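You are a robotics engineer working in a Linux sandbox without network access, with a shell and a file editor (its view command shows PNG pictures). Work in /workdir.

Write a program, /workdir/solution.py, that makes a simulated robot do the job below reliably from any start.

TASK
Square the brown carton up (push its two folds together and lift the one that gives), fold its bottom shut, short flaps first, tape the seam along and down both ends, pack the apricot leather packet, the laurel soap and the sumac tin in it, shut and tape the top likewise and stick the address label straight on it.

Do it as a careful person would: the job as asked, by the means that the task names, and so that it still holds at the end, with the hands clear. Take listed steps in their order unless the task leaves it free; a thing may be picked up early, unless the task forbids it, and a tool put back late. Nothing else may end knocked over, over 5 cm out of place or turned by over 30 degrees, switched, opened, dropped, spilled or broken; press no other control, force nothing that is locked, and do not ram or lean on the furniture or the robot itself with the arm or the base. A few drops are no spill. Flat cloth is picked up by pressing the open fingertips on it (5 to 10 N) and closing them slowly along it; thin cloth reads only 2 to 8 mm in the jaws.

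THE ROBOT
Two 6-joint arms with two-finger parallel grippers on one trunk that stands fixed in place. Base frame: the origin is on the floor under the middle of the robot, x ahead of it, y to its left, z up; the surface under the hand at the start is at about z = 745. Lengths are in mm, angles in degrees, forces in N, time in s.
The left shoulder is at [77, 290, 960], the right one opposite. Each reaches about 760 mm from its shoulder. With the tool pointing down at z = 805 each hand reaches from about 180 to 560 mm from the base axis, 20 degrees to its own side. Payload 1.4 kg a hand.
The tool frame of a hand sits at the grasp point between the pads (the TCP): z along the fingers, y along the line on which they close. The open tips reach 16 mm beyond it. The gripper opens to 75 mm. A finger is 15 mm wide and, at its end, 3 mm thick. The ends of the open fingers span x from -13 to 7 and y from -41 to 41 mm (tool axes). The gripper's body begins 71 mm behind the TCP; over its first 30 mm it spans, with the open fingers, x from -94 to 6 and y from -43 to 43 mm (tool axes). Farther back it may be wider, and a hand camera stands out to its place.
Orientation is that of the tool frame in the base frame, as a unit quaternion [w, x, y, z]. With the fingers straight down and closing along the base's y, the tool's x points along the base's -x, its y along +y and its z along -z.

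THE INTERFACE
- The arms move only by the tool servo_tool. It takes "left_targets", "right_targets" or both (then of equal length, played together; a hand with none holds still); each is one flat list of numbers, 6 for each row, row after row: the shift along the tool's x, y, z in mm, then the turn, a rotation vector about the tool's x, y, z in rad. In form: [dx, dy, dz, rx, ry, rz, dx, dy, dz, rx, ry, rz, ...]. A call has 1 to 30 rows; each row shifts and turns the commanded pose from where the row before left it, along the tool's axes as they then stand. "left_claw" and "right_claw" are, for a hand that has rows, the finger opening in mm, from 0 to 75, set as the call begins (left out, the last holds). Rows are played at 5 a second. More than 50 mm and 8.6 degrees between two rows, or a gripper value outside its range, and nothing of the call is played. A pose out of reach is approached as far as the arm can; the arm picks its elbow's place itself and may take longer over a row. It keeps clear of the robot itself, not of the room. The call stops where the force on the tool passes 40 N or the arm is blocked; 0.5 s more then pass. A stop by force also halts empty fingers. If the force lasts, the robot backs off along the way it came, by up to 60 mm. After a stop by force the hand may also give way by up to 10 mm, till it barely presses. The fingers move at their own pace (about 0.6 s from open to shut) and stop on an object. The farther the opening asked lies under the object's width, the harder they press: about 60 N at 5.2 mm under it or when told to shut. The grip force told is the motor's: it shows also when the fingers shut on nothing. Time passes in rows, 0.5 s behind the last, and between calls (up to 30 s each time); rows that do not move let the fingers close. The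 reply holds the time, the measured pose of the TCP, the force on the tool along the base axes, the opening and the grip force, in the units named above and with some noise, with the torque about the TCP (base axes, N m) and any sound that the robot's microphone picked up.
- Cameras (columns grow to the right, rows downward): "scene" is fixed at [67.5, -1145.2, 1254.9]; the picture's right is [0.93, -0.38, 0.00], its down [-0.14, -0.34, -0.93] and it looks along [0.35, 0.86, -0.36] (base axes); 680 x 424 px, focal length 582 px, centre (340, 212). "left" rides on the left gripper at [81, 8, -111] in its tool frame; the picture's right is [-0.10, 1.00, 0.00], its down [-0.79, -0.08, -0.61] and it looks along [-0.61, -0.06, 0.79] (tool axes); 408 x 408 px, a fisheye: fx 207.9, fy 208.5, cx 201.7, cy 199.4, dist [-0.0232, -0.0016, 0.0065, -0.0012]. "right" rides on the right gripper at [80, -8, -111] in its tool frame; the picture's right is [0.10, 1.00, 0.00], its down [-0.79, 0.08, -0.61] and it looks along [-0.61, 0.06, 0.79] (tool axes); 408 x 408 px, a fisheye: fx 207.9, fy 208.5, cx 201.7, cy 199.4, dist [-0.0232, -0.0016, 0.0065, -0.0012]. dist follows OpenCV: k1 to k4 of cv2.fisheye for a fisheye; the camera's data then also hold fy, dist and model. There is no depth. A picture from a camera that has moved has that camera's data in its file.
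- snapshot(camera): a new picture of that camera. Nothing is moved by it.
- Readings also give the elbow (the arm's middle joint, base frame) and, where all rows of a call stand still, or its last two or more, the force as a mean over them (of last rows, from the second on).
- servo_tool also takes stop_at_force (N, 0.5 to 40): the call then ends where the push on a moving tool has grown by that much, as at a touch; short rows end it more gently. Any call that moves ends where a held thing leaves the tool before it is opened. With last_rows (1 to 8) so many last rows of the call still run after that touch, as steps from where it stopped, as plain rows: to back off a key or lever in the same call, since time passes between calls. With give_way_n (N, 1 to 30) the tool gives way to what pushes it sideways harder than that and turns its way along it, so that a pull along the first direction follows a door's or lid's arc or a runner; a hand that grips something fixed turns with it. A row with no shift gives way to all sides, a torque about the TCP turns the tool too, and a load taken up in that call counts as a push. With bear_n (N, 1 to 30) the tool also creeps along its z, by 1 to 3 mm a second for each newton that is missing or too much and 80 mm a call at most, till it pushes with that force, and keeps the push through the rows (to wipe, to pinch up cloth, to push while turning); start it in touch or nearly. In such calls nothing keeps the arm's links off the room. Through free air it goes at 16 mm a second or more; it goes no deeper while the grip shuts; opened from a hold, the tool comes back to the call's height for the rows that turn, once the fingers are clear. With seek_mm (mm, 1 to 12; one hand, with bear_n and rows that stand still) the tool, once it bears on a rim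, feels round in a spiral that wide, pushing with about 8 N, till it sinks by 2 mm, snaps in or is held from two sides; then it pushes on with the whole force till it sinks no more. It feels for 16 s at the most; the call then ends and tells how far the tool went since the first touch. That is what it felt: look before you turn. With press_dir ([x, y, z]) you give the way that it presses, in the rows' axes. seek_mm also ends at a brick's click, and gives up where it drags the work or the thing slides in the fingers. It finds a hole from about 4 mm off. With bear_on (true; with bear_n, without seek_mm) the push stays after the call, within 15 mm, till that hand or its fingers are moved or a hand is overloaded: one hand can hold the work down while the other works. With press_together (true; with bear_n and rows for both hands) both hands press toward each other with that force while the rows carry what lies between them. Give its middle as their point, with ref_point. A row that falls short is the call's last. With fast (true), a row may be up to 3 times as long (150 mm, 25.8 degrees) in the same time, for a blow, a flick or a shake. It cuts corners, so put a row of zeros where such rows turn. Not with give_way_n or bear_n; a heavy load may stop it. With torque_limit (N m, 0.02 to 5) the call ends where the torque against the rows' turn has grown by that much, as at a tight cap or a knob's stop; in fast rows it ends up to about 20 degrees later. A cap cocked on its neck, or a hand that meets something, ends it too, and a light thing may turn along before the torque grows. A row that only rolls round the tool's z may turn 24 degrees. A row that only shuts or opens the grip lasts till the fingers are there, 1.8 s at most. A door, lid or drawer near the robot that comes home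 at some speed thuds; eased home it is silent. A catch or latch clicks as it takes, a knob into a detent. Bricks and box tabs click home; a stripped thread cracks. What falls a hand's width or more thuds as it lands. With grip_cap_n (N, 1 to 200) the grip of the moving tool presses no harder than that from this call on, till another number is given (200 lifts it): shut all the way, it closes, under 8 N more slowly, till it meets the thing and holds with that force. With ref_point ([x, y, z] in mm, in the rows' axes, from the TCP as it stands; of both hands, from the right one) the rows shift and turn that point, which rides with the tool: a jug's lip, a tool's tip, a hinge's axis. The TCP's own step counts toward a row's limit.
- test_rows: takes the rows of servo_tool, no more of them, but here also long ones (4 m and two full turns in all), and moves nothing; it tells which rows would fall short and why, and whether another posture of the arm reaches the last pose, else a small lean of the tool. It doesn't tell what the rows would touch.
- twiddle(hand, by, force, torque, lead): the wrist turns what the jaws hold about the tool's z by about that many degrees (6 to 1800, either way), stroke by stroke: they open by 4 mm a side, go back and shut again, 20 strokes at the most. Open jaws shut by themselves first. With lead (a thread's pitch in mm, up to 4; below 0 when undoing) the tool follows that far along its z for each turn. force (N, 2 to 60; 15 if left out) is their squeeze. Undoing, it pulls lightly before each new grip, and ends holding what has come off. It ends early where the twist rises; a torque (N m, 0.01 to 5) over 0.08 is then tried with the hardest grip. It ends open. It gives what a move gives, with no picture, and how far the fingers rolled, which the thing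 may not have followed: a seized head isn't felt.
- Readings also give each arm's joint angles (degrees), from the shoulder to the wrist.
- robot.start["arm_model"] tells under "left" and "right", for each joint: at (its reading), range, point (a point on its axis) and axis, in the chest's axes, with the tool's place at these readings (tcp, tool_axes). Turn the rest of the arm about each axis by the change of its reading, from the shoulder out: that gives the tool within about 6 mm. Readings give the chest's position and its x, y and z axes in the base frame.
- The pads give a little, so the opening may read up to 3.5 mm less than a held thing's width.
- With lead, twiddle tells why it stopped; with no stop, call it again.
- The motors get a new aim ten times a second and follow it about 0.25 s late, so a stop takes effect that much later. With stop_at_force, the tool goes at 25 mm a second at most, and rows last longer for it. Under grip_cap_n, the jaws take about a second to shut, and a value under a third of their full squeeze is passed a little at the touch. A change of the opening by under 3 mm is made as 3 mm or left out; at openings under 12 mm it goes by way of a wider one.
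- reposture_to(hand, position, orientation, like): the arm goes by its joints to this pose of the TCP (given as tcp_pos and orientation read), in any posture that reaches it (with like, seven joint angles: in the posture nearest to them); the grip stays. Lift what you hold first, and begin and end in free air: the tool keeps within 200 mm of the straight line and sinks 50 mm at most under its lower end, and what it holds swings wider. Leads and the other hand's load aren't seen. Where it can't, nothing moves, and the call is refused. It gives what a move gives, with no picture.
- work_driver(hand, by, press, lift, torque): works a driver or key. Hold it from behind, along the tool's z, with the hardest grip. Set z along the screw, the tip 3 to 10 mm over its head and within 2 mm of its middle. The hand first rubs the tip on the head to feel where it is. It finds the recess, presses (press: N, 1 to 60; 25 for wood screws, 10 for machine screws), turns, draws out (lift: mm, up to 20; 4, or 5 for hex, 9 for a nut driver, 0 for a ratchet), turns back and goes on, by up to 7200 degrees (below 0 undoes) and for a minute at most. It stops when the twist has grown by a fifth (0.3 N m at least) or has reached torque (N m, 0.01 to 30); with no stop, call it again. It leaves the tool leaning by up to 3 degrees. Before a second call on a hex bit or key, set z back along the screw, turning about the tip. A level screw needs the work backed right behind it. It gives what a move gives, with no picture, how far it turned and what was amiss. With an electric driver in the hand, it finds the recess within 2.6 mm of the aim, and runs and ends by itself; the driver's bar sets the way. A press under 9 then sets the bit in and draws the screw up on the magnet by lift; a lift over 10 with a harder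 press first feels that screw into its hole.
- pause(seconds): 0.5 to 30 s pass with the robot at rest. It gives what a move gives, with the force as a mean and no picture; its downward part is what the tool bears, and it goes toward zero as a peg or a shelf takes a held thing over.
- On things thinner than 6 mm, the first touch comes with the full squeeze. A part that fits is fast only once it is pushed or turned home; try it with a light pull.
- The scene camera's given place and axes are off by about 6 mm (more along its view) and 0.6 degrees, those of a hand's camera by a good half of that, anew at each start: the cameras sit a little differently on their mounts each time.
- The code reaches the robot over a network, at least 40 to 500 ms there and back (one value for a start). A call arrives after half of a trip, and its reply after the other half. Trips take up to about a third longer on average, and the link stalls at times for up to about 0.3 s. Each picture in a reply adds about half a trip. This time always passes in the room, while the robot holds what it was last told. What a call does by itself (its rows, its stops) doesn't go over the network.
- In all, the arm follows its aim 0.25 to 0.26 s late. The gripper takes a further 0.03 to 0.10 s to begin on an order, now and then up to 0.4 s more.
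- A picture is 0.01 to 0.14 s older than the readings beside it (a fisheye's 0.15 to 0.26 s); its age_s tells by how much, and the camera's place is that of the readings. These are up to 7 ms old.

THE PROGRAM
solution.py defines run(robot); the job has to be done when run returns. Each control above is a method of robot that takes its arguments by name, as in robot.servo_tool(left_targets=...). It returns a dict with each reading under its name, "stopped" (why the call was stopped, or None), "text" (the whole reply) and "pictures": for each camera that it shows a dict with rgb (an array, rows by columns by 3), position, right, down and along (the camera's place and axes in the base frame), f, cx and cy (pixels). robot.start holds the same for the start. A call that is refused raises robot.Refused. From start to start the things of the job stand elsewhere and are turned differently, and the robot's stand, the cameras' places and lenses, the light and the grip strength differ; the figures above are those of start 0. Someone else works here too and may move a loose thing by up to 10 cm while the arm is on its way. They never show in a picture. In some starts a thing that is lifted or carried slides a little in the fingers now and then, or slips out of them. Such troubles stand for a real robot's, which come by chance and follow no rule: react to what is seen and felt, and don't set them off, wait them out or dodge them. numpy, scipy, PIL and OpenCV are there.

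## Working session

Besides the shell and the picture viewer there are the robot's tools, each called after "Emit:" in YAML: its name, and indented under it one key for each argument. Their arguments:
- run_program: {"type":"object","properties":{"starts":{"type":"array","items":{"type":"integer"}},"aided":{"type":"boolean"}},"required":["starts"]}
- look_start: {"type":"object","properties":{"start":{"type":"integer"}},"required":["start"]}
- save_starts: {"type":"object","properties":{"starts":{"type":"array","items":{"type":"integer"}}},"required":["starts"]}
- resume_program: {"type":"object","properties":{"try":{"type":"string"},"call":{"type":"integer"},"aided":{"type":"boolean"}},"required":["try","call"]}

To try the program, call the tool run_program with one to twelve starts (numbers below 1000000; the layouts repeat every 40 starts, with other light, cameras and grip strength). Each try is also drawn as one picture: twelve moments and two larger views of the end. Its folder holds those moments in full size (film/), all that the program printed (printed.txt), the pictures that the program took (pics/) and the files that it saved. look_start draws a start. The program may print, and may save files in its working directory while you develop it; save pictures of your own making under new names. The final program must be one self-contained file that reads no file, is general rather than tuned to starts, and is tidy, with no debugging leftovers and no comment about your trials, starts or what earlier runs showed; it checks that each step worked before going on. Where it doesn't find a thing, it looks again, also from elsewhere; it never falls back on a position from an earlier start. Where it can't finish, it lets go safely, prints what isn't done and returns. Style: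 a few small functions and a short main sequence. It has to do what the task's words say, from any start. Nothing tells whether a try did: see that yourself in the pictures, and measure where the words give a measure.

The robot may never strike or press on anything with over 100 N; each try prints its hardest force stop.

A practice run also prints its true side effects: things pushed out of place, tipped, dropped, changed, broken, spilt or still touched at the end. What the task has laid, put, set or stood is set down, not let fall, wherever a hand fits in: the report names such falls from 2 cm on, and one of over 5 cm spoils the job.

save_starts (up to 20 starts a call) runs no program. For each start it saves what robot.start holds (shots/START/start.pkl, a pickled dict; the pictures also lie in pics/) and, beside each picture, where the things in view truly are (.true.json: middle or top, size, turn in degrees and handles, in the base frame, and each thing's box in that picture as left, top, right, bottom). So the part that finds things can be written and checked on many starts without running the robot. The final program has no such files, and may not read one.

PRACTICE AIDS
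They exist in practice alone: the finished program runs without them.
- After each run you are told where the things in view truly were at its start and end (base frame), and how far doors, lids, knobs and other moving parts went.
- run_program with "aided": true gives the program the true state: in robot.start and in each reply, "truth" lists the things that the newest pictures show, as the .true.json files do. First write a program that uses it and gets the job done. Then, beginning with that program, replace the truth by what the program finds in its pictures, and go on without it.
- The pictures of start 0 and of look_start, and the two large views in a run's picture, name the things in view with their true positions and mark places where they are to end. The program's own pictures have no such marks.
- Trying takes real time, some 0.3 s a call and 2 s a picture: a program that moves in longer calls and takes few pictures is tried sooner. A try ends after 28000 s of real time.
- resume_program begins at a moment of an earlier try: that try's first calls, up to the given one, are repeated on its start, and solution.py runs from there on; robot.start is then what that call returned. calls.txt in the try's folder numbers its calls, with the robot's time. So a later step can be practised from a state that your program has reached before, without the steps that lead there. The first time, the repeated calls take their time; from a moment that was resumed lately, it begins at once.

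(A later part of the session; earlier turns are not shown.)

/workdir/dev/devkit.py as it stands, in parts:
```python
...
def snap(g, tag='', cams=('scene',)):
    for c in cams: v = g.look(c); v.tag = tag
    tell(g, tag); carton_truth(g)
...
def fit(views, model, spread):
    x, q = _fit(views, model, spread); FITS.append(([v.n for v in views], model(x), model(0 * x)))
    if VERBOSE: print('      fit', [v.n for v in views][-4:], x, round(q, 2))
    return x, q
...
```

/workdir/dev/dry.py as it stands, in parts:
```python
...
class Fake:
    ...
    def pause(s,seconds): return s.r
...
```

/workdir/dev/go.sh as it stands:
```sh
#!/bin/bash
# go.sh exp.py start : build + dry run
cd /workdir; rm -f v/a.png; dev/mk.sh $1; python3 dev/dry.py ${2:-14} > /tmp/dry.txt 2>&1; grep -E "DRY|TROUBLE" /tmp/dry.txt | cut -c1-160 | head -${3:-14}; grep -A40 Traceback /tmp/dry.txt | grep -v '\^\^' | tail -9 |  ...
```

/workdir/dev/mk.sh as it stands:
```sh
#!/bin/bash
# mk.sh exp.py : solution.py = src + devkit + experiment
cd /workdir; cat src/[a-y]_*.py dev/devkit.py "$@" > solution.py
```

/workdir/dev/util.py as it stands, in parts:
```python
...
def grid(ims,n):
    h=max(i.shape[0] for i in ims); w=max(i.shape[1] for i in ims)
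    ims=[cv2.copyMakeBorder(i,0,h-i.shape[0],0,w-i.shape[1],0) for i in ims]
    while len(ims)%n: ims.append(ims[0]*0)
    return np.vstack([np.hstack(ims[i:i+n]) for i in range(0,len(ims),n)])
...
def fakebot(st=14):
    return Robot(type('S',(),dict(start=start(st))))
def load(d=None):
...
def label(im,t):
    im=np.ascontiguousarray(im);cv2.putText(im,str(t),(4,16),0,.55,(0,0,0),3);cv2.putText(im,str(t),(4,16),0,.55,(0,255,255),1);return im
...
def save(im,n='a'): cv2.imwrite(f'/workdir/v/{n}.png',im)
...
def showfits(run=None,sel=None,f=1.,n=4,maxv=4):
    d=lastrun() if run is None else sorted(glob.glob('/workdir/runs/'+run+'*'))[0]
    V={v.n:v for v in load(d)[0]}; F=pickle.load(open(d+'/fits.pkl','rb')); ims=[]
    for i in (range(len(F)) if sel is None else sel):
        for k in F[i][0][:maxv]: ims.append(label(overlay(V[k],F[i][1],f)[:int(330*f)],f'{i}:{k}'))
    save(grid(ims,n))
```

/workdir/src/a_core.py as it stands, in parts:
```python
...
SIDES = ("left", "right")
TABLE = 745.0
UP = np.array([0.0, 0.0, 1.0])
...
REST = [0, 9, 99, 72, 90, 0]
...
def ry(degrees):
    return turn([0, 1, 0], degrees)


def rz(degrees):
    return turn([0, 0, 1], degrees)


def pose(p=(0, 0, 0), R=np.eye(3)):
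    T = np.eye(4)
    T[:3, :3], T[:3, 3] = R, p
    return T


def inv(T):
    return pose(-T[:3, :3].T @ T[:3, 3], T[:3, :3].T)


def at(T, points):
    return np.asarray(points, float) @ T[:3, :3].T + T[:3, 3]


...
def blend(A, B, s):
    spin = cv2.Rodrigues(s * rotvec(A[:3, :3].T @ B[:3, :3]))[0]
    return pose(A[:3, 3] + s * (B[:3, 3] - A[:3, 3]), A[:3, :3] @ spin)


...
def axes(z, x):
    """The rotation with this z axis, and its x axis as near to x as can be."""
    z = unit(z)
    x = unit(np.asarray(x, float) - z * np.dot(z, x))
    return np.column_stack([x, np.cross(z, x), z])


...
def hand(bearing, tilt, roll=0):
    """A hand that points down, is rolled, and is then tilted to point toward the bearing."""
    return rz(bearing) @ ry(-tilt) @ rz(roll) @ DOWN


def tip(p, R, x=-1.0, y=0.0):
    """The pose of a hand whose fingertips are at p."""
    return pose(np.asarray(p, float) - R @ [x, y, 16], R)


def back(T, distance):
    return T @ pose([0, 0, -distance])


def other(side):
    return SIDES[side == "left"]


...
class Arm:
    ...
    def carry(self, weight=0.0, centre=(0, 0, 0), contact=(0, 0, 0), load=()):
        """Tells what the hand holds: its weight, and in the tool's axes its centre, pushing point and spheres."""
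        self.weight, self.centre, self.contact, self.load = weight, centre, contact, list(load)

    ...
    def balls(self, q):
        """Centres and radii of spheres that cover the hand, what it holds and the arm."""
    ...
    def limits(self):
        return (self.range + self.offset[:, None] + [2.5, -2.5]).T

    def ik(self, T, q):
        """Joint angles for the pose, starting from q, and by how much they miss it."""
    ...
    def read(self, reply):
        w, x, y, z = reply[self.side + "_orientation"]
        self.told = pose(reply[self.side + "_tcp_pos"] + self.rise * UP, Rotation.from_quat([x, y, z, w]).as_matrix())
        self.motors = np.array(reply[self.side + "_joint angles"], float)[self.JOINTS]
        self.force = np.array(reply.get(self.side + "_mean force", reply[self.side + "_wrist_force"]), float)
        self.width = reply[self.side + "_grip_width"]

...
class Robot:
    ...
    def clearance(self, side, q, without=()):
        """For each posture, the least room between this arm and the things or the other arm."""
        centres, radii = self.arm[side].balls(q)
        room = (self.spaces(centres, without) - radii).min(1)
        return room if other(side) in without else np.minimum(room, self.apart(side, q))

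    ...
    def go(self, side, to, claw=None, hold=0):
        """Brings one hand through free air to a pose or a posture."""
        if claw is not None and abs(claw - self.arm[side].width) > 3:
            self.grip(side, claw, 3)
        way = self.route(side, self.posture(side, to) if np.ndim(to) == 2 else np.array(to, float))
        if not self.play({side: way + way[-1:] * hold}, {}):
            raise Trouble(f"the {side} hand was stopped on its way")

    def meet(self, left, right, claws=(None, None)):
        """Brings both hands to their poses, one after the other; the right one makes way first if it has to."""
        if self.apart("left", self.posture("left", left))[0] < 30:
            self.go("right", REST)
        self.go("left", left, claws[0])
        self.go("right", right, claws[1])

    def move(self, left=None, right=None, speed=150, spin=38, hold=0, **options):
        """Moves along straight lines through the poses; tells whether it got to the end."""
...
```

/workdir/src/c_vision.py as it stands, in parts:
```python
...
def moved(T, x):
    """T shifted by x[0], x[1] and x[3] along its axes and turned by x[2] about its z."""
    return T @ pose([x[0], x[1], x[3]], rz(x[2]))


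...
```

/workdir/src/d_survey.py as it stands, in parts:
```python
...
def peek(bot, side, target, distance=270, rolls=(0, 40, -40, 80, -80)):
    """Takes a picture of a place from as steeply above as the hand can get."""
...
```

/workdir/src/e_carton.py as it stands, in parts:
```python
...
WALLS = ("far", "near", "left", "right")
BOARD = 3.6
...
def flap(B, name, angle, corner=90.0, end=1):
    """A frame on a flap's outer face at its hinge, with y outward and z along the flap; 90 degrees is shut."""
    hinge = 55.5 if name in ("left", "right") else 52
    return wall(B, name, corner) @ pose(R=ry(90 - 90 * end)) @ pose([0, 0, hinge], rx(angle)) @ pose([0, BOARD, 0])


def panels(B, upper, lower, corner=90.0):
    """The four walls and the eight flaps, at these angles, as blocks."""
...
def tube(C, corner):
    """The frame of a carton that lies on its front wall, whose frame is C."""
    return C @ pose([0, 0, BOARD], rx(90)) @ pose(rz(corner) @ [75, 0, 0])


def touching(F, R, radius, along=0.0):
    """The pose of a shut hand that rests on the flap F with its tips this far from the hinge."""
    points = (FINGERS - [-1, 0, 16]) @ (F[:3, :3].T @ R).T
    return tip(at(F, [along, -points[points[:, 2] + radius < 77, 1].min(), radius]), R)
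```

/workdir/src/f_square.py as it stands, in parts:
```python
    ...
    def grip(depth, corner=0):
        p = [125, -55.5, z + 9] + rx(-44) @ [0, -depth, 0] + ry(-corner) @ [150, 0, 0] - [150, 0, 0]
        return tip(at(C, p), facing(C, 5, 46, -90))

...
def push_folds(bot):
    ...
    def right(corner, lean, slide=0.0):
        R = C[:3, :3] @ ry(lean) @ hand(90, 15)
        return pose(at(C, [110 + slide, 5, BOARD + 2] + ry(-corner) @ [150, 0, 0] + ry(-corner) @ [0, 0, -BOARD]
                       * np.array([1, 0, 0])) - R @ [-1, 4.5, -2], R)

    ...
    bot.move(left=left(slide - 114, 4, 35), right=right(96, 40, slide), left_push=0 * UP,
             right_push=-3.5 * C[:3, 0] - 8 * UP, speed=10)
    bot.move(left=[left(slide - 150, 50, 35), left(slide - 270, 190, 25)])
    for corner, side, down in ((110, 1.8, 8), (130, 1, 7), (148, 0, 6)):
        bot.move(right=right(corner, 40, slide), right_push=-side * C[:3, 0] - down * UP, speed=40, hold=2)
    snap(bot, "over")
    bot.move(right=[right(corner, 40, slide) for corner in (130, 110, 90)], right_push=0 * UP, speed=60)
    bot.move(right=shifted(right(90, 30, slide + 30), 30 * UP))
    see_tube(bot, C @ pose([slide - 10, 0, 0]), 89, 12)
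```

Emit:
run_program:
  starts: [14]
  aided: true

```text
start 14: the program ran to its end; ended at 202 s after 101 calls; force stops 0; side effects: none; picture: runs/044_start14/film.png
truly, at the start (base frame, mm): apricot leather packet middle [402.0, 390.0, 760.0], turned -170.0 degrees; brown carton inside top [446.0, -24.0, 823.0], turned -90.0 degrees; laurel soap middle [360.0, -362.0, 766.0], turned -90.0 degrees; sumac tin middle [460.0, -366.0, 763.0], turned -94.0 degrees; address label middle [427.0, 255.0, 825.0], turned -170.0 degrees; brown carton back bottom flap middle [402.0, -174.0, 756.0], turned to 0.0 degrees (shut 90.0, open 0.0); brown carton right bottom flap middle [406.0, -209.0, 749.0], turned to -0.0 degrees (shut 90.0, open 0.0); brown carton left bottom flap middle [406.0, 11.0, 753.0], turned to 0.0 degrees (shut 90.0, open 0.0); label feeder middle [433.0, 222.0, 787.0], turned -170.0 degrees; brown carton front bottom flap middle [402.0, -24.0, 747.0], turned to 0.0 degrees (shut 90.0, open 0.0); brown carton back wall middle [496.0, -173.0, 756.0], turned to 178.0 degrees (shut 90.0, open 0.0); brown carton right wall middle [496.0, -209.0, 749.0], turned to 2.0 degrees (shut 90.0, open 0.0); brown carton left wall middle [495.0, 12.0, 753.0], turned to 2.0 degrees (shut 90.0, open 0.0); label tray middle [420.0, 297.0, 751.0], turned -170.0 degrees; brown carton back top flap middle [590.0, -173.0, 756.0], turned to 0.0 degrees (shut 90.0, open 0.0); brown carton right top flap middle [586.0, -208.0, 749.0], turned to -0.0 degrees (shut 90.0, open 0.0)
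truly, at the end (base frame, mm): brown carton middle [508.0, 37.0, 747.0], turned -86.0 degrees; apricot leather packet middle [402.0, 391.0, 760.0], turned -170.0 degrees; brown carton inside top [458.0, 33.0, 823.0], turned -86.0 degrees; laurel soap middle [360.0, -362.0, 766.0], turned -90.0 degrees; sumac tin middle [460.0, -366.0, 763.0], turned -94.0 degrees; address label middle [427.0, 255.0, 825.0], turned -169.0 degrees; brown carton back bottom flap middle [428.0, -105.0, 831.0], turned to -28.3 degrees (shut 90.0, open 0.0); brown carton back wall middle [517.0, -99.0, 813.0], turned to 155.3 degrees (shut 90.0, open 0.0); brown carton right bottom flap middle [431.0, -148.0, 778.0], turned to -0.0 degrees (shut 90.0, open 0.0); brown carton left bottom flap middle [415.0, 73.0, 781.0], turned to 1.3 degrees (shut 90.0, open 0.0); brown carton front bottom flap middle [414.0, 30.0, 747.0], turned to 0.1 degrees (shut 90.0, open 0.0); brown carton right wall middle [520.0, -142.0, 778.0], turned to 24.7 degrees (shut 90.0, open 0.0); brown carton left wall middle [505.0, 79.0, 782.0], turned to 24.7 degrees (shut 90.0, open 0.0); brown carton back top flap middle [611.0, -92.0, 813.0], turned to 0.0 degrees (shut 90.0, open 0.0); brown carton right top flap middle [610.0, -135.0, 778.0], turned to -0.0 degrees (shut 90.0, open 0.0); brown carton left top flap middle [594.0, 86.0, 782.0], turned to 0.0 degrees (shut 90.0, open 0.0)
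truly, parts that move: brown carton back bottom flap turns from 90 (shut) to 0 (open) degrees: 0 at the start, -61.4 to 0.4 on the way, -28.3 at the end; brown carton right bottom flap turns from 90 (shut) to 0 (open) degrees: -0 at the start, -0.1 to -0 on the way, -0 at the end; brown carton left bottom flap turns from 90 (shut) to 0 (open) degrees: 0 at the start, 0 to 1.9 on the way, 1.3 at the end; brown carton front bottom flap turns from 90 (shut) to 0 (open) degrees: 0 at the start, 0 to 0.1 on the way, 0.1 at the end; brown carton back wall turns from 90 (shut) to 0 (open) degrees: 178 at the start, 109.4 to 178 on the way, 155.3 at the end; brown carton right wall turns from 90 (shut) to 0 (open) degrees: 2 at the start, 2 to 70.6 on the way, 24.7 at the end; brown carton left wall turns from 90 (shut) to 0 (open) degrees: 2 at the start, 2 to 70.6 on the way, 24.7 at the end; brown carton back top flap turns from 90 (shut) to 0 (open) degrees: 0 at the start, 0 to 0 on the way, 0 at the end
checkpoint survey at call 36
36  l [371.  74. 956.] e[0. 0. 0.] a0 P[ 0.2 -0.2 -0.7] w75 r [ 448. -174.  976.] e[0. 0. 0.] a0 P[ 0.3 -0.  -0.3] w75
      soap[ 360 -362  766]y-90t0 B178 Bb0 Bt0 C[496 -23 747]y-90t0 Fb0 L2 Lb0 R2 Rb-0 Rt-0 acket[402 390 760]y-170t0 c tin[ 460 -366  763]y-94t0 eeder[433 222 787]y-170t0 label[427 255 825]y-170t0
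      fit [38, 40] [-4.9 -0.7 -0.4  2.4] 0.57
checkpoint lay_out at call 40
40  l [428.  28. 918.] e[ 0.  1. -0.] a0 P[-0.2  0.2  0.8] w75 r [ 463. -219.  924.] e[0. 0. 0.] a0 P[ 0.  -0.1 -0.3] w75
     Lt0
z 6.257375004885489 width 6.5
deep 2.7
67 lifted l [443.  81. 772.] e[ 0. -0.  7.] a1 P[ 0.8 -1.  -8.5] w0 r [ 388. -113.  905.] e[  2. -10.  -6.] a3 P[-2.7  2.3  3.7] w3
     B142 Bb-43 C[500 -26 755]y-88t4 Ft0 L38 R38 acket[402 391 760]y-169t0 eeder[433 223 787]y-169t0 label[427 255 825]y-169t0
      fit [72, 74] [0.9 8.1 2.2 0.3 4.7 2.4] 0.44
checkpoint crack_open at call 74
74  l [363. -12. 930.] e[-0. -1. -1.] a0 P[0.  0.5 0.8] w0 r [ 392. -163.  935.] e[-1.  1. -1.] a0 P[ 0.  -0.2  1. ] w30
     B167 Bb-29 C[501 -24 747]y-88t0 L13 R13
81 13.749644080379959 l [486.  83. 764.] e[-1. -1.  3.] a0 P[ 0.2 -7.   0.2] w0 r [ 501. -289.  784.] e[1. 3. 0.] a1 P[-0.2  6.5 -0.8] w0
     B165 C[501 -21 747]y-88t0 L15 R15
83 20 l [485.  83. 763.] e[-1. -1.  2.] a1 P[ 0.4 -8.9  0.1] w0 r [ 502. -283.  800.] e[2. 4. 1.] a1 P[-0.3  8.2 -1.1] w0
     B158 L22 R22
85 40 l [486.  61. 764.] e[-2.  7. -1.] a2 P[ 0.1 -8.   0.5] w0 r [ 498. -283.  841.] e[-3. 10. -2.] a2 P[-0.3  4.7 -0.2] w0
     B139 C[500 -45 747]y-88t0 L41 R41
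87 65 l [485.   3. 765.] e[-3. -8.  1.] a1 P[ 0.1 -2.9  1.6] w0 r [ 497. -276.  883.] e[-3. 10.  1.] a2 P[ 0.2  2.7 -1.3] w0
     B109 C[ 501 -107  752]y-88t2 L71 R71
89 92 l [490. -24. 762.] e[ 1. 19.  0.] a3 P[ 1.2 -9.  -2.7] w0 r [ 498. -276.  889.] e[-2.  0. -8.] a1 P[ 0.1  3.2 -0.4] w0
     B124 C[ 504 -142  794]y-86t23 L56 R56
95 over l [485. 111. 949.] e[-2.  0.  0.] a0 P[-0.4  0.5  1.3] w0 r [ 487. -165.  797.] e[-11. -12. -28.] a5 P[-0.2  0.8 -0.7] w0
     B138 Bb-28 C[504  33 762]y-88t8 L42 Lb2 R42
      fit [99, 101] [14.5  1.7  4.  -1.4 -5.5  5.6] 0.26
checkpoint push_folds at call 101
101  l [376. -63. 995.] e[ 0. -1. -1.] a0 P[0.1 0.1 0.1] w0 r [ 360. -229.  997.] e[-3. -0. -0.] a0 P[ 0.1 -0.1  0.9] w0
     B155 C[508  37 747]y-86t0 L25 Lb1 R25 acket[402 391 760]y-170t0
```

```bash
cd /workdir/dev; python3 -c "
from util import *
V,_,_=load()
ims=[label(cv2.resize(v.rgb[150:400,180:560,::-1],None,fx=1.2,fy=1.2),f'{v.n} {getattr(v,\"tag\",\"\")}') for v in V if v.arm is None]
save(grid(ims,3))"
```

```text
(no output)
```

View /workdir/v/a.png

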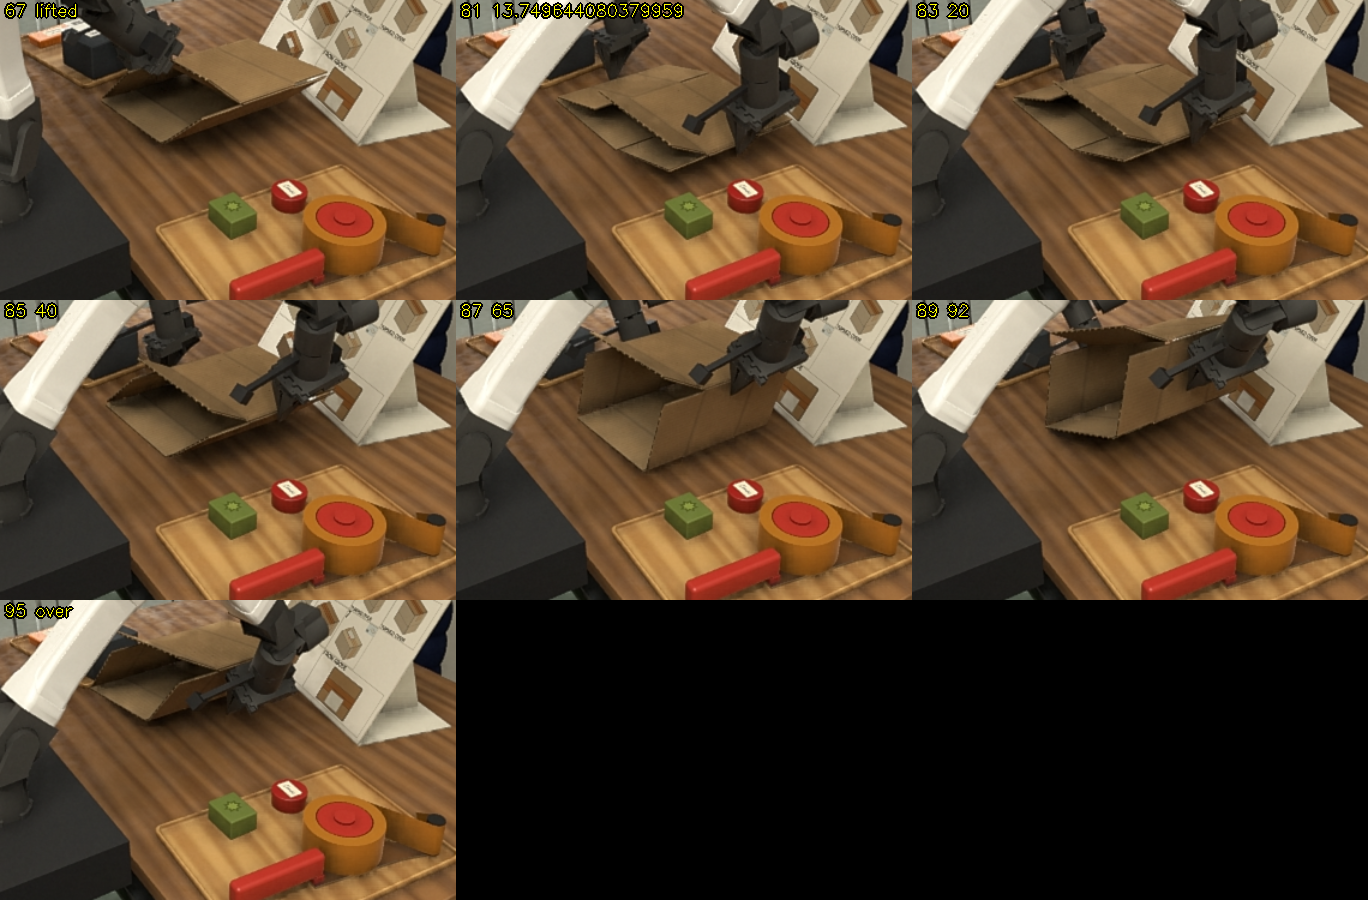

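```bash
cd /workdir; sed -i 's/R = C\[:3, :3\] @ ry(lean) @ hand(90, 15)/R = C[:3, :3] @ ry(-lean) @ hand(90, 15)/' src/f_square.py
python3 - <<'EOF'
p='/workdir/src/f_square.py'; s=open(p).read()
s=s.replace('''        return pose(at(C, [110 + slide, 5, BOARD + 2] + ry(-corner) @ [150, 0, 0] + ry(-corner) @ [0, 0, -BOARD]
                       * np.array([1, 0, 0])) - R @ [-1, 4.5, -2], R)''','''        edge = [110 + slide + BOARD * np.sin(np.radians(corner)), 5, BOARD + 2] + ry(-corner) @ [150, 0, 0]
        return pose(at(C, edge) - R @ [-1, 4.5, -2], R)''')
open(p,'w').write(s)
EOF
echo "def run(robot): stages(robot, push_folds, ck='044_start14/ck_crack_open')" > dev/e28.py; dev/go.sh dev/e28.py 14; cd dev; python3 -c "
from util import *
showfits('044',f=1.1,n=3)"
```

```text
built
```

View /workdir/v/a.png

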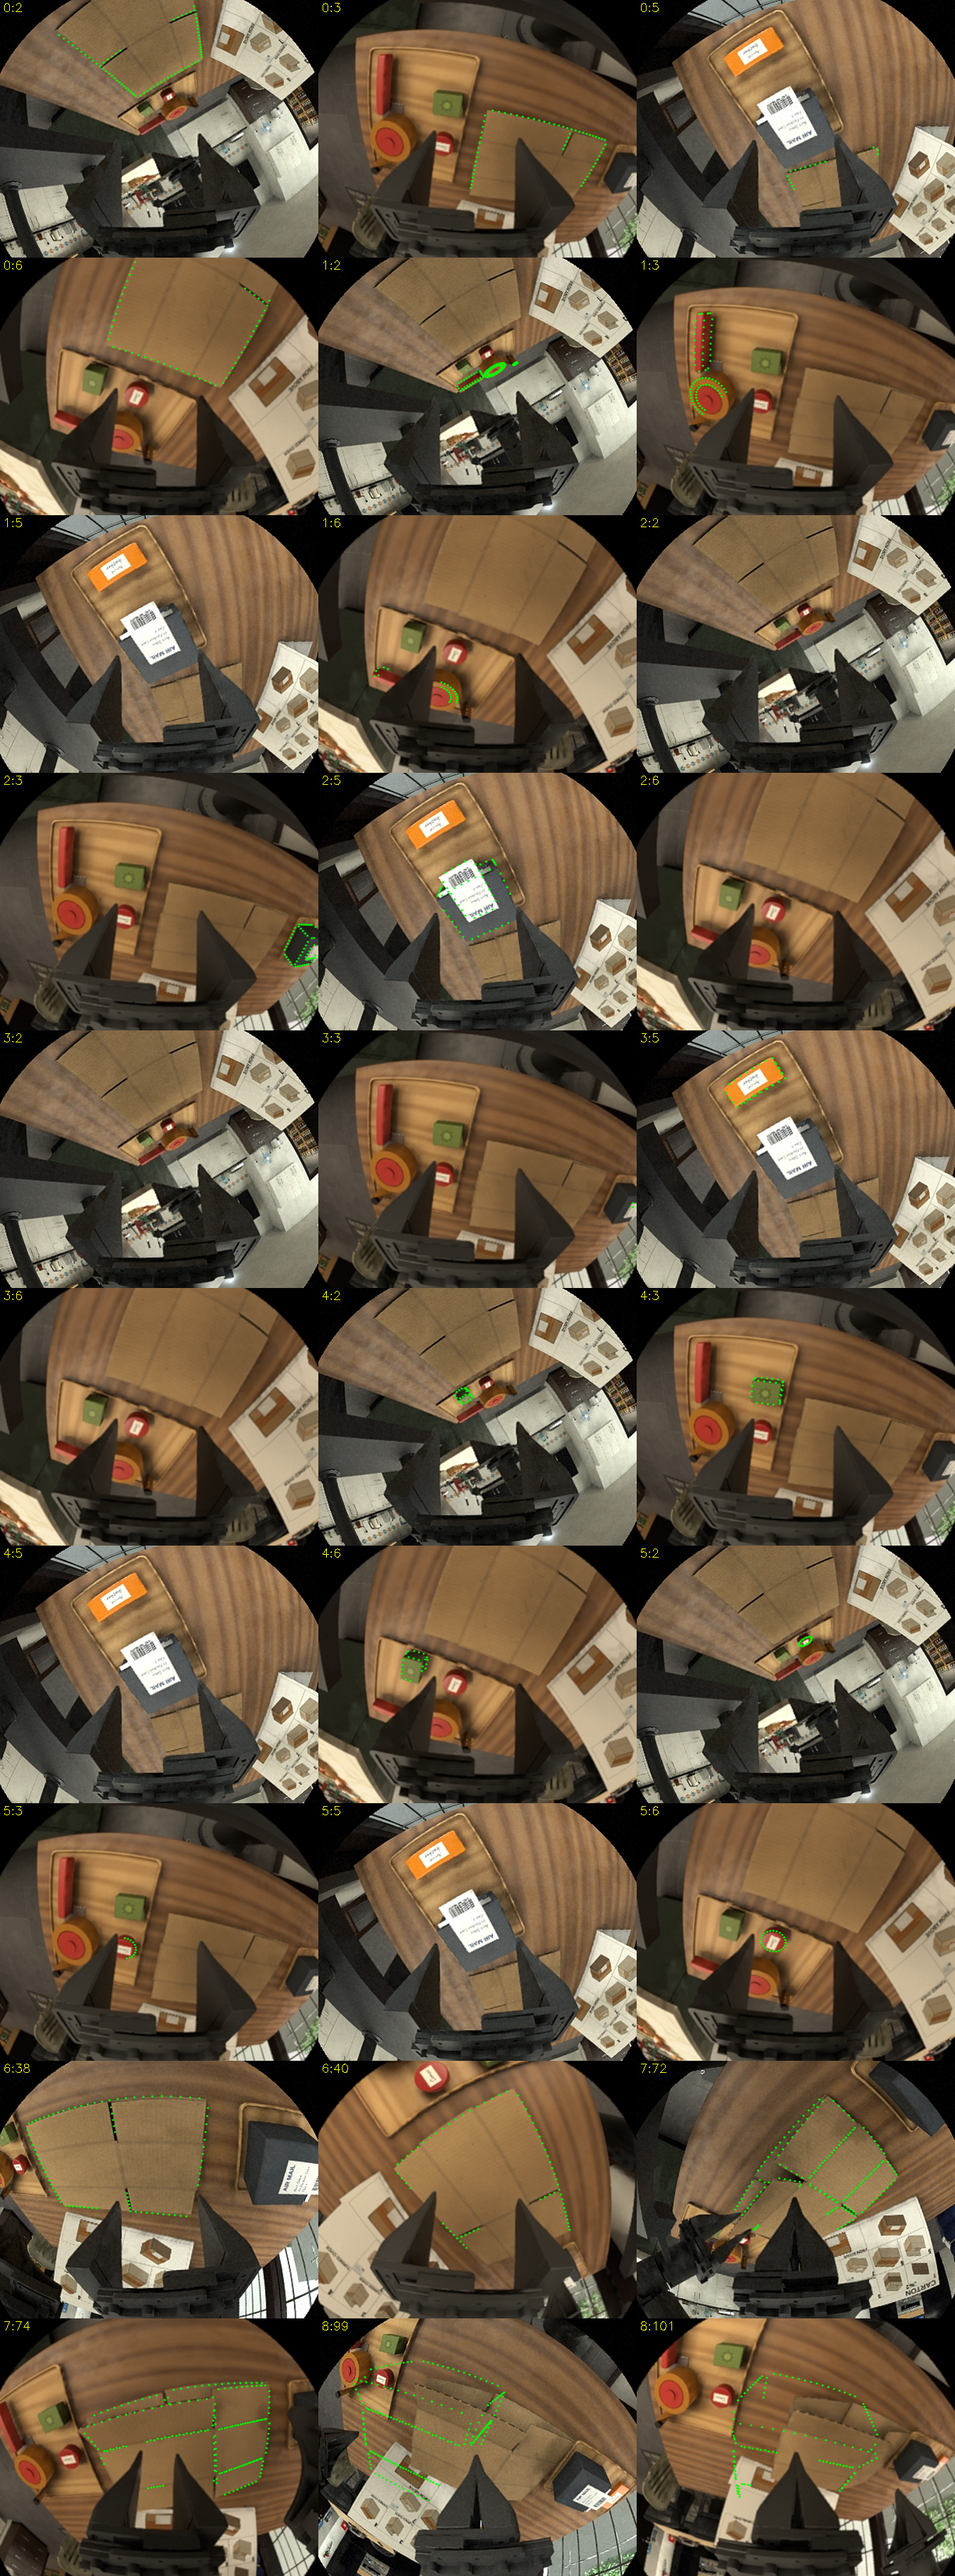

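Emit:
resume_program:
  try: "044_start14"
  call: 74
  aided: true

```text
start 14: the program ran to its end; ended at 201 s after 27 calls; force stops 0; side effects: none; picture: runs/045_start14/film.png
truly, at the start (base frame, mm): apricot leather packet middle [402.0, 390.0, 760.0], turned -170.0 degrees; brown carton inside top [446.0, -24.0, 823.0], turned -90.0 degrees; laurel soap middle [360.0, -362.0, 766.0], turned -90.0 degrees; sumac tin middle [460.0, -366.0, 763.0], turned -94.0 degrees; address label middle [427.0, 255.0, 825.0], turned -170.0 degrees; brown carton back bottom flap middle [402.0, -174.0, 756.0], turned to 0.0 degrees (shut 90.0, open 0.0); brown carton right bottom flap middle [406.0, -209.0, 749.0], turned to -0.0 degrees (shut 90.0, open 0.0); brown carton left bottom flap middle [406.0, 11.0, 753.0], turned to 0.0 degrees (shut 90.0, open 0.0); label feeder middle [433.0, 222.0, 787.0], turned -170.0 degrees; brown carton front bottom flap middle [402.0, -24.0, 747.0], turned to 0.0 degrees (shut 90.0, open 0.0); brown carton back wall middle [496.0, -173.0, 756.0], turned to 178.0 degrees (shut 90.0, open 0.0); brown carton right wall middle [496.0, -209.0, 749.0], turned to 2.0 degrees (shut 90.0, open 0.0); brown carton left wall middle [495.0, 12.0, 753.0], turned to 2.0 degrees (shut 90.0, open 0.0); label tray middle [420.0, 297.0, 751.0], turned -170.0 degrees; brown carton back top flap middle [590.0, -173.0, 756.0], turned to 0.0 degrees (shut 90.0, open 0.0); brown carton right top flap middle [586.0, -208.0, 749.0], turned to -0.0 degrees (shut 90.0, open 0.0)
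truly, at the end (base frame, mm): brown carton middle [505.0, -128.0, 747.0], turned -88.0 degrees; apricot leather packet middle [402.0, 391.0, 760.0], turned -169.0 degrees; brown carton inside top [456.0, -130.0, 823.0], turned -88.0 degrees; laurel soap middle [360.0, -362.0, 766.0], turned -90.0 degrees; sumac tin middle [460.0, -366.0, 763.0], turned -94.0 degrees; address label middle [427.0, 255.0, 825.0], turned -169.0 degrees; brown carton back bottom flap middle [416.0, -133.0, 919.0], turned to -28.6 degrees (shut 90.0, open 0.0); brown carton back wall middle [506.0, -129.0, 900.0], turned to 90.5 degrees (shut 90.0, open 0.0); brown carton left bottom flap middle [411.0, -20.0, 824.0], turned to 0.0 degrees (shut 90.0, open 0.0); brown carton right bottom flap middle [420.0, -244.0, 823.0], turned to -0.0 degrees (shut 90.0, open 0.0); brown carton left wall middle [501.0, -17.0, 824.0], turned to 89.5 degrees (shut 90.0, open 0.0); brown carton right wall middle [510.0, -240.0, 824.0], turned to 89.5 degrees (shut 90.0, open 0.0); brown carton back top flap middle [599.0, -125.0, 900.0], turned to 0.0 degrees (shut 90.0, open 0.0); brown carton front bottom flap middle [412.0, -132.0, 747.0], turned to 0.1 degrees (shut 90.0, open 0.0); brown carton left top flap middle [591.0, -13.0, 824.0], turned to 0.0 degrees (shut 90.0, open 0.0); brown carton right top flap middle [600.0, -236.0, 823.0], turned to 0.0 degrees (shut 90.0, open 0.0)
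truly, parts that move: brown carton back bottom flap turns from 90 (shut) to 0 (open) degrees: 0 at the start, -61.4 to 0.4 on the way, -28.6 at the end; brown carton right bottom flap turns from 90 (shut) to 0 (open) degrees: -0 at the start, -0.1 to -0 on the way, -0 at the end; brown carton left bottom flap turns from 90 (shut) to 0 (open) degrees: 0 at the start, 0 to 0 on the way, 0 at the end; brown carton front bottom flap turns from 90 (shut) to 0 (open) degrees: 0 at the start, 0 to 0.1 on the way, 0.1 at the end; brown carton back wall turns from 90 (shut) to 0 (open) degrees: 178 at the start, 45 to 178 on the way, 90.5 at the end; brown carton right wall turns from 90 (shut) to 0 (open) degrees: 2 at the start, 2 to 135 on the way, 89.5 at the end; brown carton left wall turns from 90 (shut) to 0 (open) degrees: 2 at the start, 2 to 135 on the way, 89.5 at the end; brown carton back top flap turns from 90 (shut) to 0 (open) degrees: 0 at the start, 0 to 0 on the way, 0 at the end
81 13.749644080379959 l [485.  86. 764.] e[-1.  2.  3.] a1 P[ 0.2 -7.3 -0.2] w0 r [ 501. -287.  785.] e[ 1.  6. -0.] a1 P[ 0.1  6.  -1.7] w0
      soap[ 360 -362  766]y-90t0 B165 Bt0 C[501 -18 747]y-88t0 Fb0 L15 Lb0 Lt0 R15 Rb-0 Rt0 acket[402 391 760]y-169t0 c tin[ 460 -366  763]y-94t0 eeder[433 223 787]y-169t0 label[427 255 825]y-169t0
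83 20 l [485.  86. 763.] e[-2.  2.  2.] a1 P[ 0.3 -9.2  0.1] w0 r [ 502. -282.  801.] e[ 1.  7. -0.] a2 P[ 0.   7.7 -1.4] w0
     B159 C[502 -18 747]y-88t0 L21 R21
85 40 l [485.  63. 764.] e[-2. 10. -1.] a2 P[-0. -8.  1.] w0 r [ 500. -283.  842.] e[-0. 10. -4.] a2 P[-0.2  5.  -1.1] w0
     B140 Bb-29 C[502 -42 747]y-88t0 L40 R40
87 65 l [487.  26. 763.] e[-0. 14. -1.] a3 P[ 0.3 -7.3 -0.9] w0 r [ 501. -277.  882.] e[ 1. 11. -5.] a2 P[ 0.2  2.7 -2.1] w0
     B116 C[504 -82 747]y-88t0 L64 R64
89 92 l [488. -45. 762.] e[-1. -2.  0.] a1 P[ 0.1 -3.4  0.8] w0 r [ 502. -269.  899.] e[ 2. 10. -3.] a2 P[-0.1  1.9 -2.7] w0
     B82 C[ 506 -157  749]y-88t1 L98 R98
95 over l [485. 112. 950.] e[-1.  1.  1.] a1 P[-0.3  0.3  0.7] w0 r [ 497. -168.  847.] e[ -1. -12.  15.] a3 P[ 1.2  2.2 -7.2] w0
     B45 C[ 505 -128  747]y-88t0 Ft0 L135 R135
      fit [99, 101] [-22.7   0.9   0.7  -0.9   0.2  -0.7] 0.49
checkpoint push_folds at call 101
101  l [375. -62. 995.] e[ 0. -0. -1.] a0 P[-0.   0.3  0.6] w0 r [ 361. -229.  996.] e[-1. -0. -0.] a0 P[0.1 0.  0.2] w0
     B90 L90 R90
```

```bash
cd /workdir; cat dev/e25.py; cat dev/s4.py
```

```text
def run(robot):
    g, st = restore(robot, '/workdir/runs/035_start14/ck_free.pkl'); r, l = g.arm['right'], g.arm['left']
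    try:
        M0 = pose([490, -145, 744 + 78.6], rz(-87.3))
        K = pose([440, -90, 744], rz(14))
        M1 = K @ pose([0, 0, 131], np.array([[1., 0, 0], [0, 0, 1], [0, -1, 0]]))
        FG = lambda M, phi: flap_grip(M, 1, phi, 25, 38, 0, -1)
        G = FG(M0, 29)
        g.room['walls'] = [block(M0, 228, 262, 158)]
        g.room['gun'] = [block(pose([420, -450, 775]), 340, 250, 70)]
        g.room['feeder'] = [block(pose([425, 215, 785]), 140, 140, 80)]
        g.move(right=back(r.goal, 30)); g.go('right', pose([300, -380, 960], DOWN)); g.go('left', back(G, 70), 50); snap(g, 'pre')
        g.move(left=G, speed=60); g.grip('left', 0, 6, grip_cap_n=30); snap(g, 'grip')
        l.carry(0.8, at(inv(G), M0[:3, 3]))
        way = []
        for s in np.linspace(0, 1, 9):
            M = blend(M0, M1, s); low = np.abs(M[2, :3]) @ [114, 131, 79]
            M[2, 3] = 744 + low + 30
            way.append(FG(M, 29 + 4 * s))
        g.move(left=way, speed=100, spin=25, hold=3); snap(g, 'over')
        g.move(left=FG(M1, 31), speed=30); l.carry(); g.move(left=FG(M1, 29), left_push=[0, 0, -1], hold=2); snap(g, 'down')
        checkpoint(g, 'stood', K=K, M=M1)
        H = K @ pose([0, -10, 131 + 52])
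        def F(s, a, t, rad=52, off=7.6):
            a = np.radians(a); d = np.array([np.sin(a) * s, 0, np.cos(a)]); n = np.array([-np.cos(a) * s, 0, np.sin(a)])
            return H @ tip(np.array([-110 * s, 0, 0]) + rad * d + off * n, ry(-t) @ DOWN), -H[:3, :3] @ n
        def P(s, a, f): p = f * F(s, a, 0)[1]; return dict(right_push=p, left_push=[-p[0], -p[1], -1])
        for s, t0, t1 in ((1, 20, 25), (-1, 42, 20)):
            A = F(s, -22, t0)[0]
            g.room.update(carton_blocks(K @ pose([0, 0, 186.5]), dict(left=-29, right=0, near=0, far=0)))
            if s > 0: g.go('right', shifted(A, [0, 0, 30]), 0); g.move(right=A)
            else: g.move(right=[F(1, 60, 25, 48, 70)[0], shifted(F(s, 40, t0)[0], [0, 0, 60]), shifted(A, [0, 0, 45]), A])
            snap(g, 'at')
            for angles, f in (((0, 15, 30), 2), ((45, 60, 75, 90), 3.5), ((105, 120, 135, 140), 5)):
                g.move(left=l.goal, right=[F(s, a, t0 + (t1 - t0) * a / 135)[0] for a in angles], speed=70, **P(s, min(angles[-1], 135), f)); snap(g, angles[-1])
            g.robot.pause(seconds=3)
            g.move(left=l.goal, right=[F(s, a, t1)[0] for a in (110, 80, 60)], speed=70, **P(s, 0, 0)); snap(g, 'free')
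        checkpoint(g, 'short', K=K, M=M1)
    finally: dump(g)
from util import *
import sys
g=fakebot(14)
for a in g.arm.values(): a.width=0
AN=(-12,20,55,90,115,137)
def ev(x,B,sides,names,others,seeds,show=False):
    worst=99;pen=0;out=[]
    for i,a in enumerate(AN):
        s=np.clip(a/135,0,1); bl=carton_blocks(B,{**others,names[0]:a,names[1]:a}); Q=[]
        for k,(side,name) in enumerate(zip(sides,names)):
            p=x[k,0]*(1-s)+x[k,1]*s; R=hand(*p[:3]); F=flap(B,name,a); T,c=touching(F,R,np.clip(p[3],40,60),np.clip(p[4],-25,25))
            arm=g.arm[side]; q,miss=arm.ik(T,seeds[k]); lo,hi=arm.limits(); jm=np.minimum(q-lo,hi-q).min()
            g.room.update(bl); g.room.pop(name)
            cl=g.clearance(side,q,(other(side),))[0]
            pen+=miss*3+max(0,6-jm)*2+max(0,R[:,2]@F[:3,1]-.55)*100+max(0,-c[2]-15)*.3; Q.append(arm.balls(q)); worst=min(worst,cl); pen+=max(0,20-cl)*.1
            if show: out.append((round(cl),round(jm),round(miss),c[2].round()))
        m=(np.linalg.norm(Q[0][0][0][:,None]-Q[1][0][0],axis=-1)-Q[0][1][:,None]-Q[1][1]).min()-10; worst=min(worst,m)
        if show: print(a,out[-2:],round(m))
    return pen-min(worst,25)+np.abs(x[:,0,:3]-x[:,1,:3]).sum()*.02+np.abs(x[:,:,4]).sum()*.03
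def opt(B,x,others,sides=('left','right'),names=('far','near'),n=900):
    x=np.array(x,float); rng=np.random.default_rng(1)
    seeds=[np.array([20,10,90,50,90,0.])]*2
    best=ev(x,B,sides,names,others,seeds)
    for i in range(n):
        y=x+rng.normal(0,1,x.shape)*[8,5,10,3,4]*rng.choice([.3,1,2])*(rng.random(x.shape)<.3)
        c=ev(y,B,sides,names,others,seeds)
        if c<best: best,x=c,y
    print('cost',round(best,1),x.round().tolist()); ev(x,B,sides,names,others,seeds,True); return x
if __name__=='__main__':
    for yaw in map(float,sys.argv[1:]):
        print('yaw',yaw)
        opt(pose([440,-70,745+187],rz(yaw)),[[[-75,45,-30,55,0],[-90,28,-30,55,0]],[[10,45,30,55,0],[-10,42,30,55,0]]],dict(left=-29,right=0))
```

```bash
cd /workdir; cat > src/g_fold.py <<'EOF'


# ---------------------------------------------------------------- standing the carton up and folding its flaps

def pinch(F, skew, depth, along=0.0, camera=-1):
    """The pose of a hand that holds the flap F from above; its camera is on this side, its tips lean the other way."""
    z = ry(camera * skew) @ -UP
    return F @ tip([along, -BOARD / 2, depth], axes(z, [camera, 0, 0]))


def note_box(bot, B, upper, lower=None, corner=None):
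    known = bot.known
    known.update(box=B, upper=np.array(upper, float), lower=known["lower"] if lower is None else lower,
                 corner=known["corner"] if corner is None else corner)
    bot.room["carton"] = panels(B, known["upper"], known["lower"], known["corner"])


def see_box(bot, spread=8, bend=6):
    """Measures where the carton stands, how square it is and how its upper flaps stand."""
    def model(x):
        return panels(moved(B, x), upper + x[5:], lower, corner + x[4])

    B, upper, lower, corner = (bot.known[key] for key in ("box", "upper", "lower", "corner"))
    views = [peek(bot, side, at(B, [0, y, 55]), 280) for side, y in zip(SIDES, (40, -40))]
    x, quality = fit(views, model, (spread, spread, spread / 2, 2, 2, *[bend] * 4))
    note_box(bot, moved(B, x), upper + x[5:], corner=corner + x[4])
    return quality


def stand_up(bot):
    """Takes the carton by its bent flap and stands it on its top flaps, bottom up."""
    def holding(B, sag=0):
        return pinch(flap(B, "left", bent - sag, corner), 25, 38)

    corner, bent = bot.known["corner"], bot.known["bent"]
    start, end = tube(bot.known["carton"], corner), pose([440, -70, TABLE + 130.5], rz(14))
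    bot.meet(back(holding(start), 70), REST, (50, None))
    bot.move(left=holding(start), speed=60)
    print("grip", bot.grip("left", 0, 6, grip_cap_n=30))
    bot.arm["left"].carry(0.8, at(inv(holding(start)), start[:3, 3]))
    way = []
    for s in np.linspace(0, 1, 9):
        B = blend(start, end, s)
        B[2, 3] = TABLE + 30 + np.abs(B[2, :3]) @ [114, 79, 131]
        way.append(holding(B, 4 * s))
    bot.move(left=way, speed=100, spin=25, hold=3)
    bot.move(left=holding(end, 2), speed=30)
    bot.arm["left"].carry()
    bot.move(left=holding(end), left_push=-UP, hold=2)
    snap(bot, "down")
    bot.move(left=holding(end), left_push=0 * UP)
    bot.grip("left", 40, grip_cap_n=200)
    bot.move(left=back(holding(end), 60))
    note_box(bot, end, (0, 0, bent, 0), (0, 0, 0, 0))
    see_box(bot)


def fold_short(bot):
    """Pushes both short flaps in at once, as far as they go."""
    ways = {"left": ("far", (-93, 49, -39, 51, 2), (-111, 31, -34, 50, 3)),
            "right": ("near", (-7, 49, 24, 55, 1), (-46, 43, 31, 44, 11))}

    def hands(angle, force=None):
        out = {}
        for side, (name, first, last) in ways.items():
            *R, radius, along = first + np.clip(angle / 135, 0, 1) * np.subtract(last, first)
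            F = flap(B, name, angle, corner)
            out[side] = touching(F, B[:3, :3] @ hand(*R), radius, along)
            if force is not None:
                out[side + "_push"] = -force * F[:3, 1]
        return out

    B, corner = bot.known["box"], bot.known["corner"]
    bot.meet(**hands(-30), claws=(0, 0))
    snap(bot, "at")
    for angle, force in ((-5, 0), (15, 1.5), (35, 3), (60, 3.5), (90, 4), (110, 5), (125, 5), (138, 5)):
        bot.move(**hands(angle, force), speed=50)
        snap(bot, angle)
    bot.robot.pause(seconds=3)
    for angle in (110, 80, 50, 20):
        bot.move(**hands(angle, 0), speed=70)
    snap(bot, "free")
EOF
sed -i 's/see_tube(bot, C @ pose(\[slide - 10, 0, 0\]), 89, 12)/see_tube(bot, C @ pose([slide - 30, 0, 0]), 89, 16)/' src/f_square.py
echo "def run(robot): stages(robot, stand_up, fold_short, ck='045_start14/ck_push_folds')" > dev/e28.py; dev/go.sh dev/e28.py 14
```

```text
TROUBLE the left hand cannot reach [613. -17. 956.]
built
```

```bash
cd /workdir; sed -i 's/bot.meet(\*\*hands(-30), claws=(0, 0))/bot.meet(**hands(-14), claws=(0, 0))/' src/g_fold.py; dev/go.sh dev/e28.py 14
```

```text
DRY: call 120 short left [589.5 -15.5 996.5] [ 24.   70.9   4.5  73.8  50.2 -83.8] 35
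DRY: call 120 table left cam [463. 185. 598.]
DRY: call 120 table left stalk [460. 152. 632.]
DRY: call 120 table left cyl [467.  92. 684.]
DRY: call 120 table left j5 [487. 108. 709.]
DRY: call 120 table left body [417.  93. 640.]
DRY: call 120 table left j5m [528.  90. 688.]
DRY: call 120 room left label -27 [ 582.  -17. 1000.]
DRY: call 121 short left [569.6 -21.3 999.2] [ 24.8 115.5   4.5  85.5  49.1 -86.3] 514
DRY: call 121 table left cam [461. 179. 597.]
DRY: call 121 table left stalk [458. 146. 632.]
DRY: call 121 table left cyl [465.  86. 684.]
DRY: call 121 table left j5 [485. 103. 709.]
DRY: call 121 table left body [414.  88. 640.]
built
```

```bash
cd /workdir/dev; cat > s5.py <<'EOF'
from util import *
import sys
g=fakebot(14)
for a in g.arm.values(): a.width=0
def ev(x,B,names,upper,AN,show=False):
    worst=99;pen=0;out=[]
    seeds=[np.array([20,10,90,50,90,0.])]*2
    for i,a in enumerate(AN):
        s=np.clip(a/AN[-1],0,1); up=[a if n in names else u for n,u in zip(WALLS,upper)]; P=panels(B,up,(0,0,0,0)); Q=[]
        for k,(side,name) in enumerate(zip(SIDES,names)):
            p=x[k,0]*(1-s)+x[k,1]*s; R=B[:3,:3]@hand(*p[:3]); F=flap(B,name,a); T=touching(F,R,np.clip(p[3],45,60),np.clip(p[4],-25,25))
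            arm=g.arm[side]; q,miss=arm.ik(T,seeds[k]); seeds[k]=q; lo,hi=arm.limits(); jm=min(np.minimum(q-lo,hi-q).min(),(q[2]-25)/2)
            g.room['c']=[p_ for j,p_ in enumerate(P) if j!=4+WALLS.index(name)]
            cl=g.clearance(side,q,(other(side),))[0]
            c=at(inv(F),at(T,[-1,0,16]))
            pen+=miss*3+max(0,10-jm)*2+max(0,R[:,2]@F[:3,1]-.3)*100+max(0,c[1]-9)*1.; Q.append(arm.balls(q)); worst=min(worst,cl); pen+=max(0,20-cl)*.1
            if show: out.append((round(cl),round(jm),round(miss),round(c[1])))
        m=(np.linalg.norm(Q[0][0][0][:,None]-Q[1][0][0],axis=-1)-Q[0][1][:,None]-Q[1][1]).min()-10; worst=min(worst,m)
        if show: print(a,out[-2:],round(m))
    return pen-min(worst,25)+np.abs(x[:,0,:3]-x[:,1,:3]).sum()*.03+np.abs(x[:,:,4]).sum()*.05
def opt(b,z,x,upper,names=('far','near'),AN=(-14,20,55,90,115,137),n=700,free=(10,15,0)):
    x=np.array(x,float); b=np.array(b,float); rng=np.random.default_rng(1); BB=lambda b:pose([b[0],b[1],z],rz(b[2]))
    best=ev(x,BB(b),names,upper,AN)
    for i in range(n):
        y=x+rng.normal(0,1,x.shape)*[8,5,10,3,4]*rng.choice([.3,1,2])*(rng.random(x.shape)<.3); d=b+rng.normal(0,1,3)*free*(rng.random(3)<.3); d[0]=max(d[0],370)
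        c=ev(y,BB(d),names,upper,AN)
        if c<best: best,x,b=c,y,d
    print('cost',round(best,1),b.round(),x.round().astype(int).tolist()); ev(x,BB(b),names,upper,AN,True); return x
if __name__=='__main__':
    for yaw in map(float,sys.argv[1:]):
        opt([420,-30,yaw],875.5,[[[-80-yaw,45,-20,55,0],[-90-yaw,28,-20,55,0]],[[10+(yaw-14)*.5-yaw,45,30,55,0],[-10+(yaw-14)*.7-yaw,42,30,55,0]]],(0,0,-29,0))
EOF
(time python3 s5.py 14 45 > /tmp/o1.txt) 2>&1 | grep real & python3 s5.py 65 90 > /tmp/o2.txt; wait; cat /tmp/o1.txt /tmp/o2.txt
```

```text
real	0m19.509s
cost 4.4 [392.   8.  14.] [[[-98, 48, 3, 65, -11], [-99, 27, 25, 50, -4]], [[16, 57, 32, 53, 1], [-39, 32, 30, 52, -1]]]
-14 [(48, 13, 0, 8), (51, 39, 0, 4)] 178
20 [(27, 19, 0, 4), (49, 49, 0, 2)] 154
55 [(19, 22, 0, 5), (46, 41, 0, 1)] 82
90 [(9, 24, 0, 4), (39, 35, 0, 4)] 45
115 [(6, 23, 0, 4), (28, 30, 0, 6)] 36
137 [(5, 19, 0, 3), (20, 25, 0, 6)] 43
cost -15.9 [417. -55.  45.] [[[-133, 55, -10, 64, 0], [-136, 35, -18, 50, 3]], [[-24, 52, 41, 54, 3], [-45, 34, 41, 27, -6]]]
-14 [(58, 18, 0, 9), (53, 32, 0, 9)] 224
20 [(51, 21, 0, 3), (48, 41, 0, 3)] 137
55 [(43, 23, 0, 3), (36, 48, 0, 1)] 66
90 [(34, 24, 0, 4), (29, 47, 0, 4)] 27
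115 [(27, 24, 0, 5), (24, 46, 0, 6)] 19
137 [(19, 23, 0, 6), (19, 46, 0, 6)] 23
cost -16.2 [394. -71.  65.] [[[-160, 48, -15, 56, -3], [-161, 27, -21, 49, 5]], [[-14, 52, 10, 40, -7], [-37, 32, 31, 51, -1]]]
-14 [(55, 24, 0, 8), (44, 37, 0, 8)] 237
20 [(52, 25, 0, 3), (43, 40, 0, 2)] 155
55 [(48, 25, 0, 1), (40, 43, 0, 1)] 80
90 [(42, 24, 0, 4), (38, 45, 0, 4)] 34
115 [(33, 24, 0, 5), (29, 46, 0, 5)] 20
137 [(20, 24, 0, 6), (21, 45, 0, 6)] 23
cost -17.7 [419.  20.  90.] [[[-180, 45, -17, 62, -3], [-181, 25, -17, 51, 1]], [[-10, 61, 14, 49, 1], [-41, 30, 29, 49, 0]]]
-14 [(59, 16, 0, 8), (46, 30, 0, 3)] 252
20 [(58, 21, 0, 3), (45, 41, 0, 2)] 171
55 [(50, 26, 0, 0), (43, 43, 0, 2)] 87
90 [(38, 29, 0, 3), (35, 42, 0, 4)] 37
115 [(34, 31, 0, 5), (28, 40, 0, 5)] 21
137 [(21, 32, 0, 6), (21, 39, 0, 6)] 22
```

```bash
cd /workdir; python3 - <<'EOF'
p='/workdir/src/g_fold.py'; s=open(p).read()
s=s.replace('(-93, 49, -39, 51, 2), (-111, 31, -34, 50, 3)','(-133, 55, -10, 58, 0), (-136, 35, -18, 50, 0)').replace('(-7, 49, 24, 55, 1), (-46, 43, 31, 44, 11)','(-24, 52, 41, 55, 0), (-45, 34, 41, 47, 0)')
s=s.replace('pose([440, -70, TABLE + 130.5], rz(14))','pose([415, -55, TABLE + 130.5], rz(45))')
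open(p,'w').write(s)
EOF
dev/go.sh dev/e28.py 14
```

```text
DRY: call 118 short left [ 366.3  141.6 1125.8] [ 26.3  12.1  56.8  85.5  80.8 -28.2] 9
DRY: call 120 short right [ 223.3 -110.2 1047.8] [49.8  2.3 86.  85.5 93.1  8.7] 8
built
```

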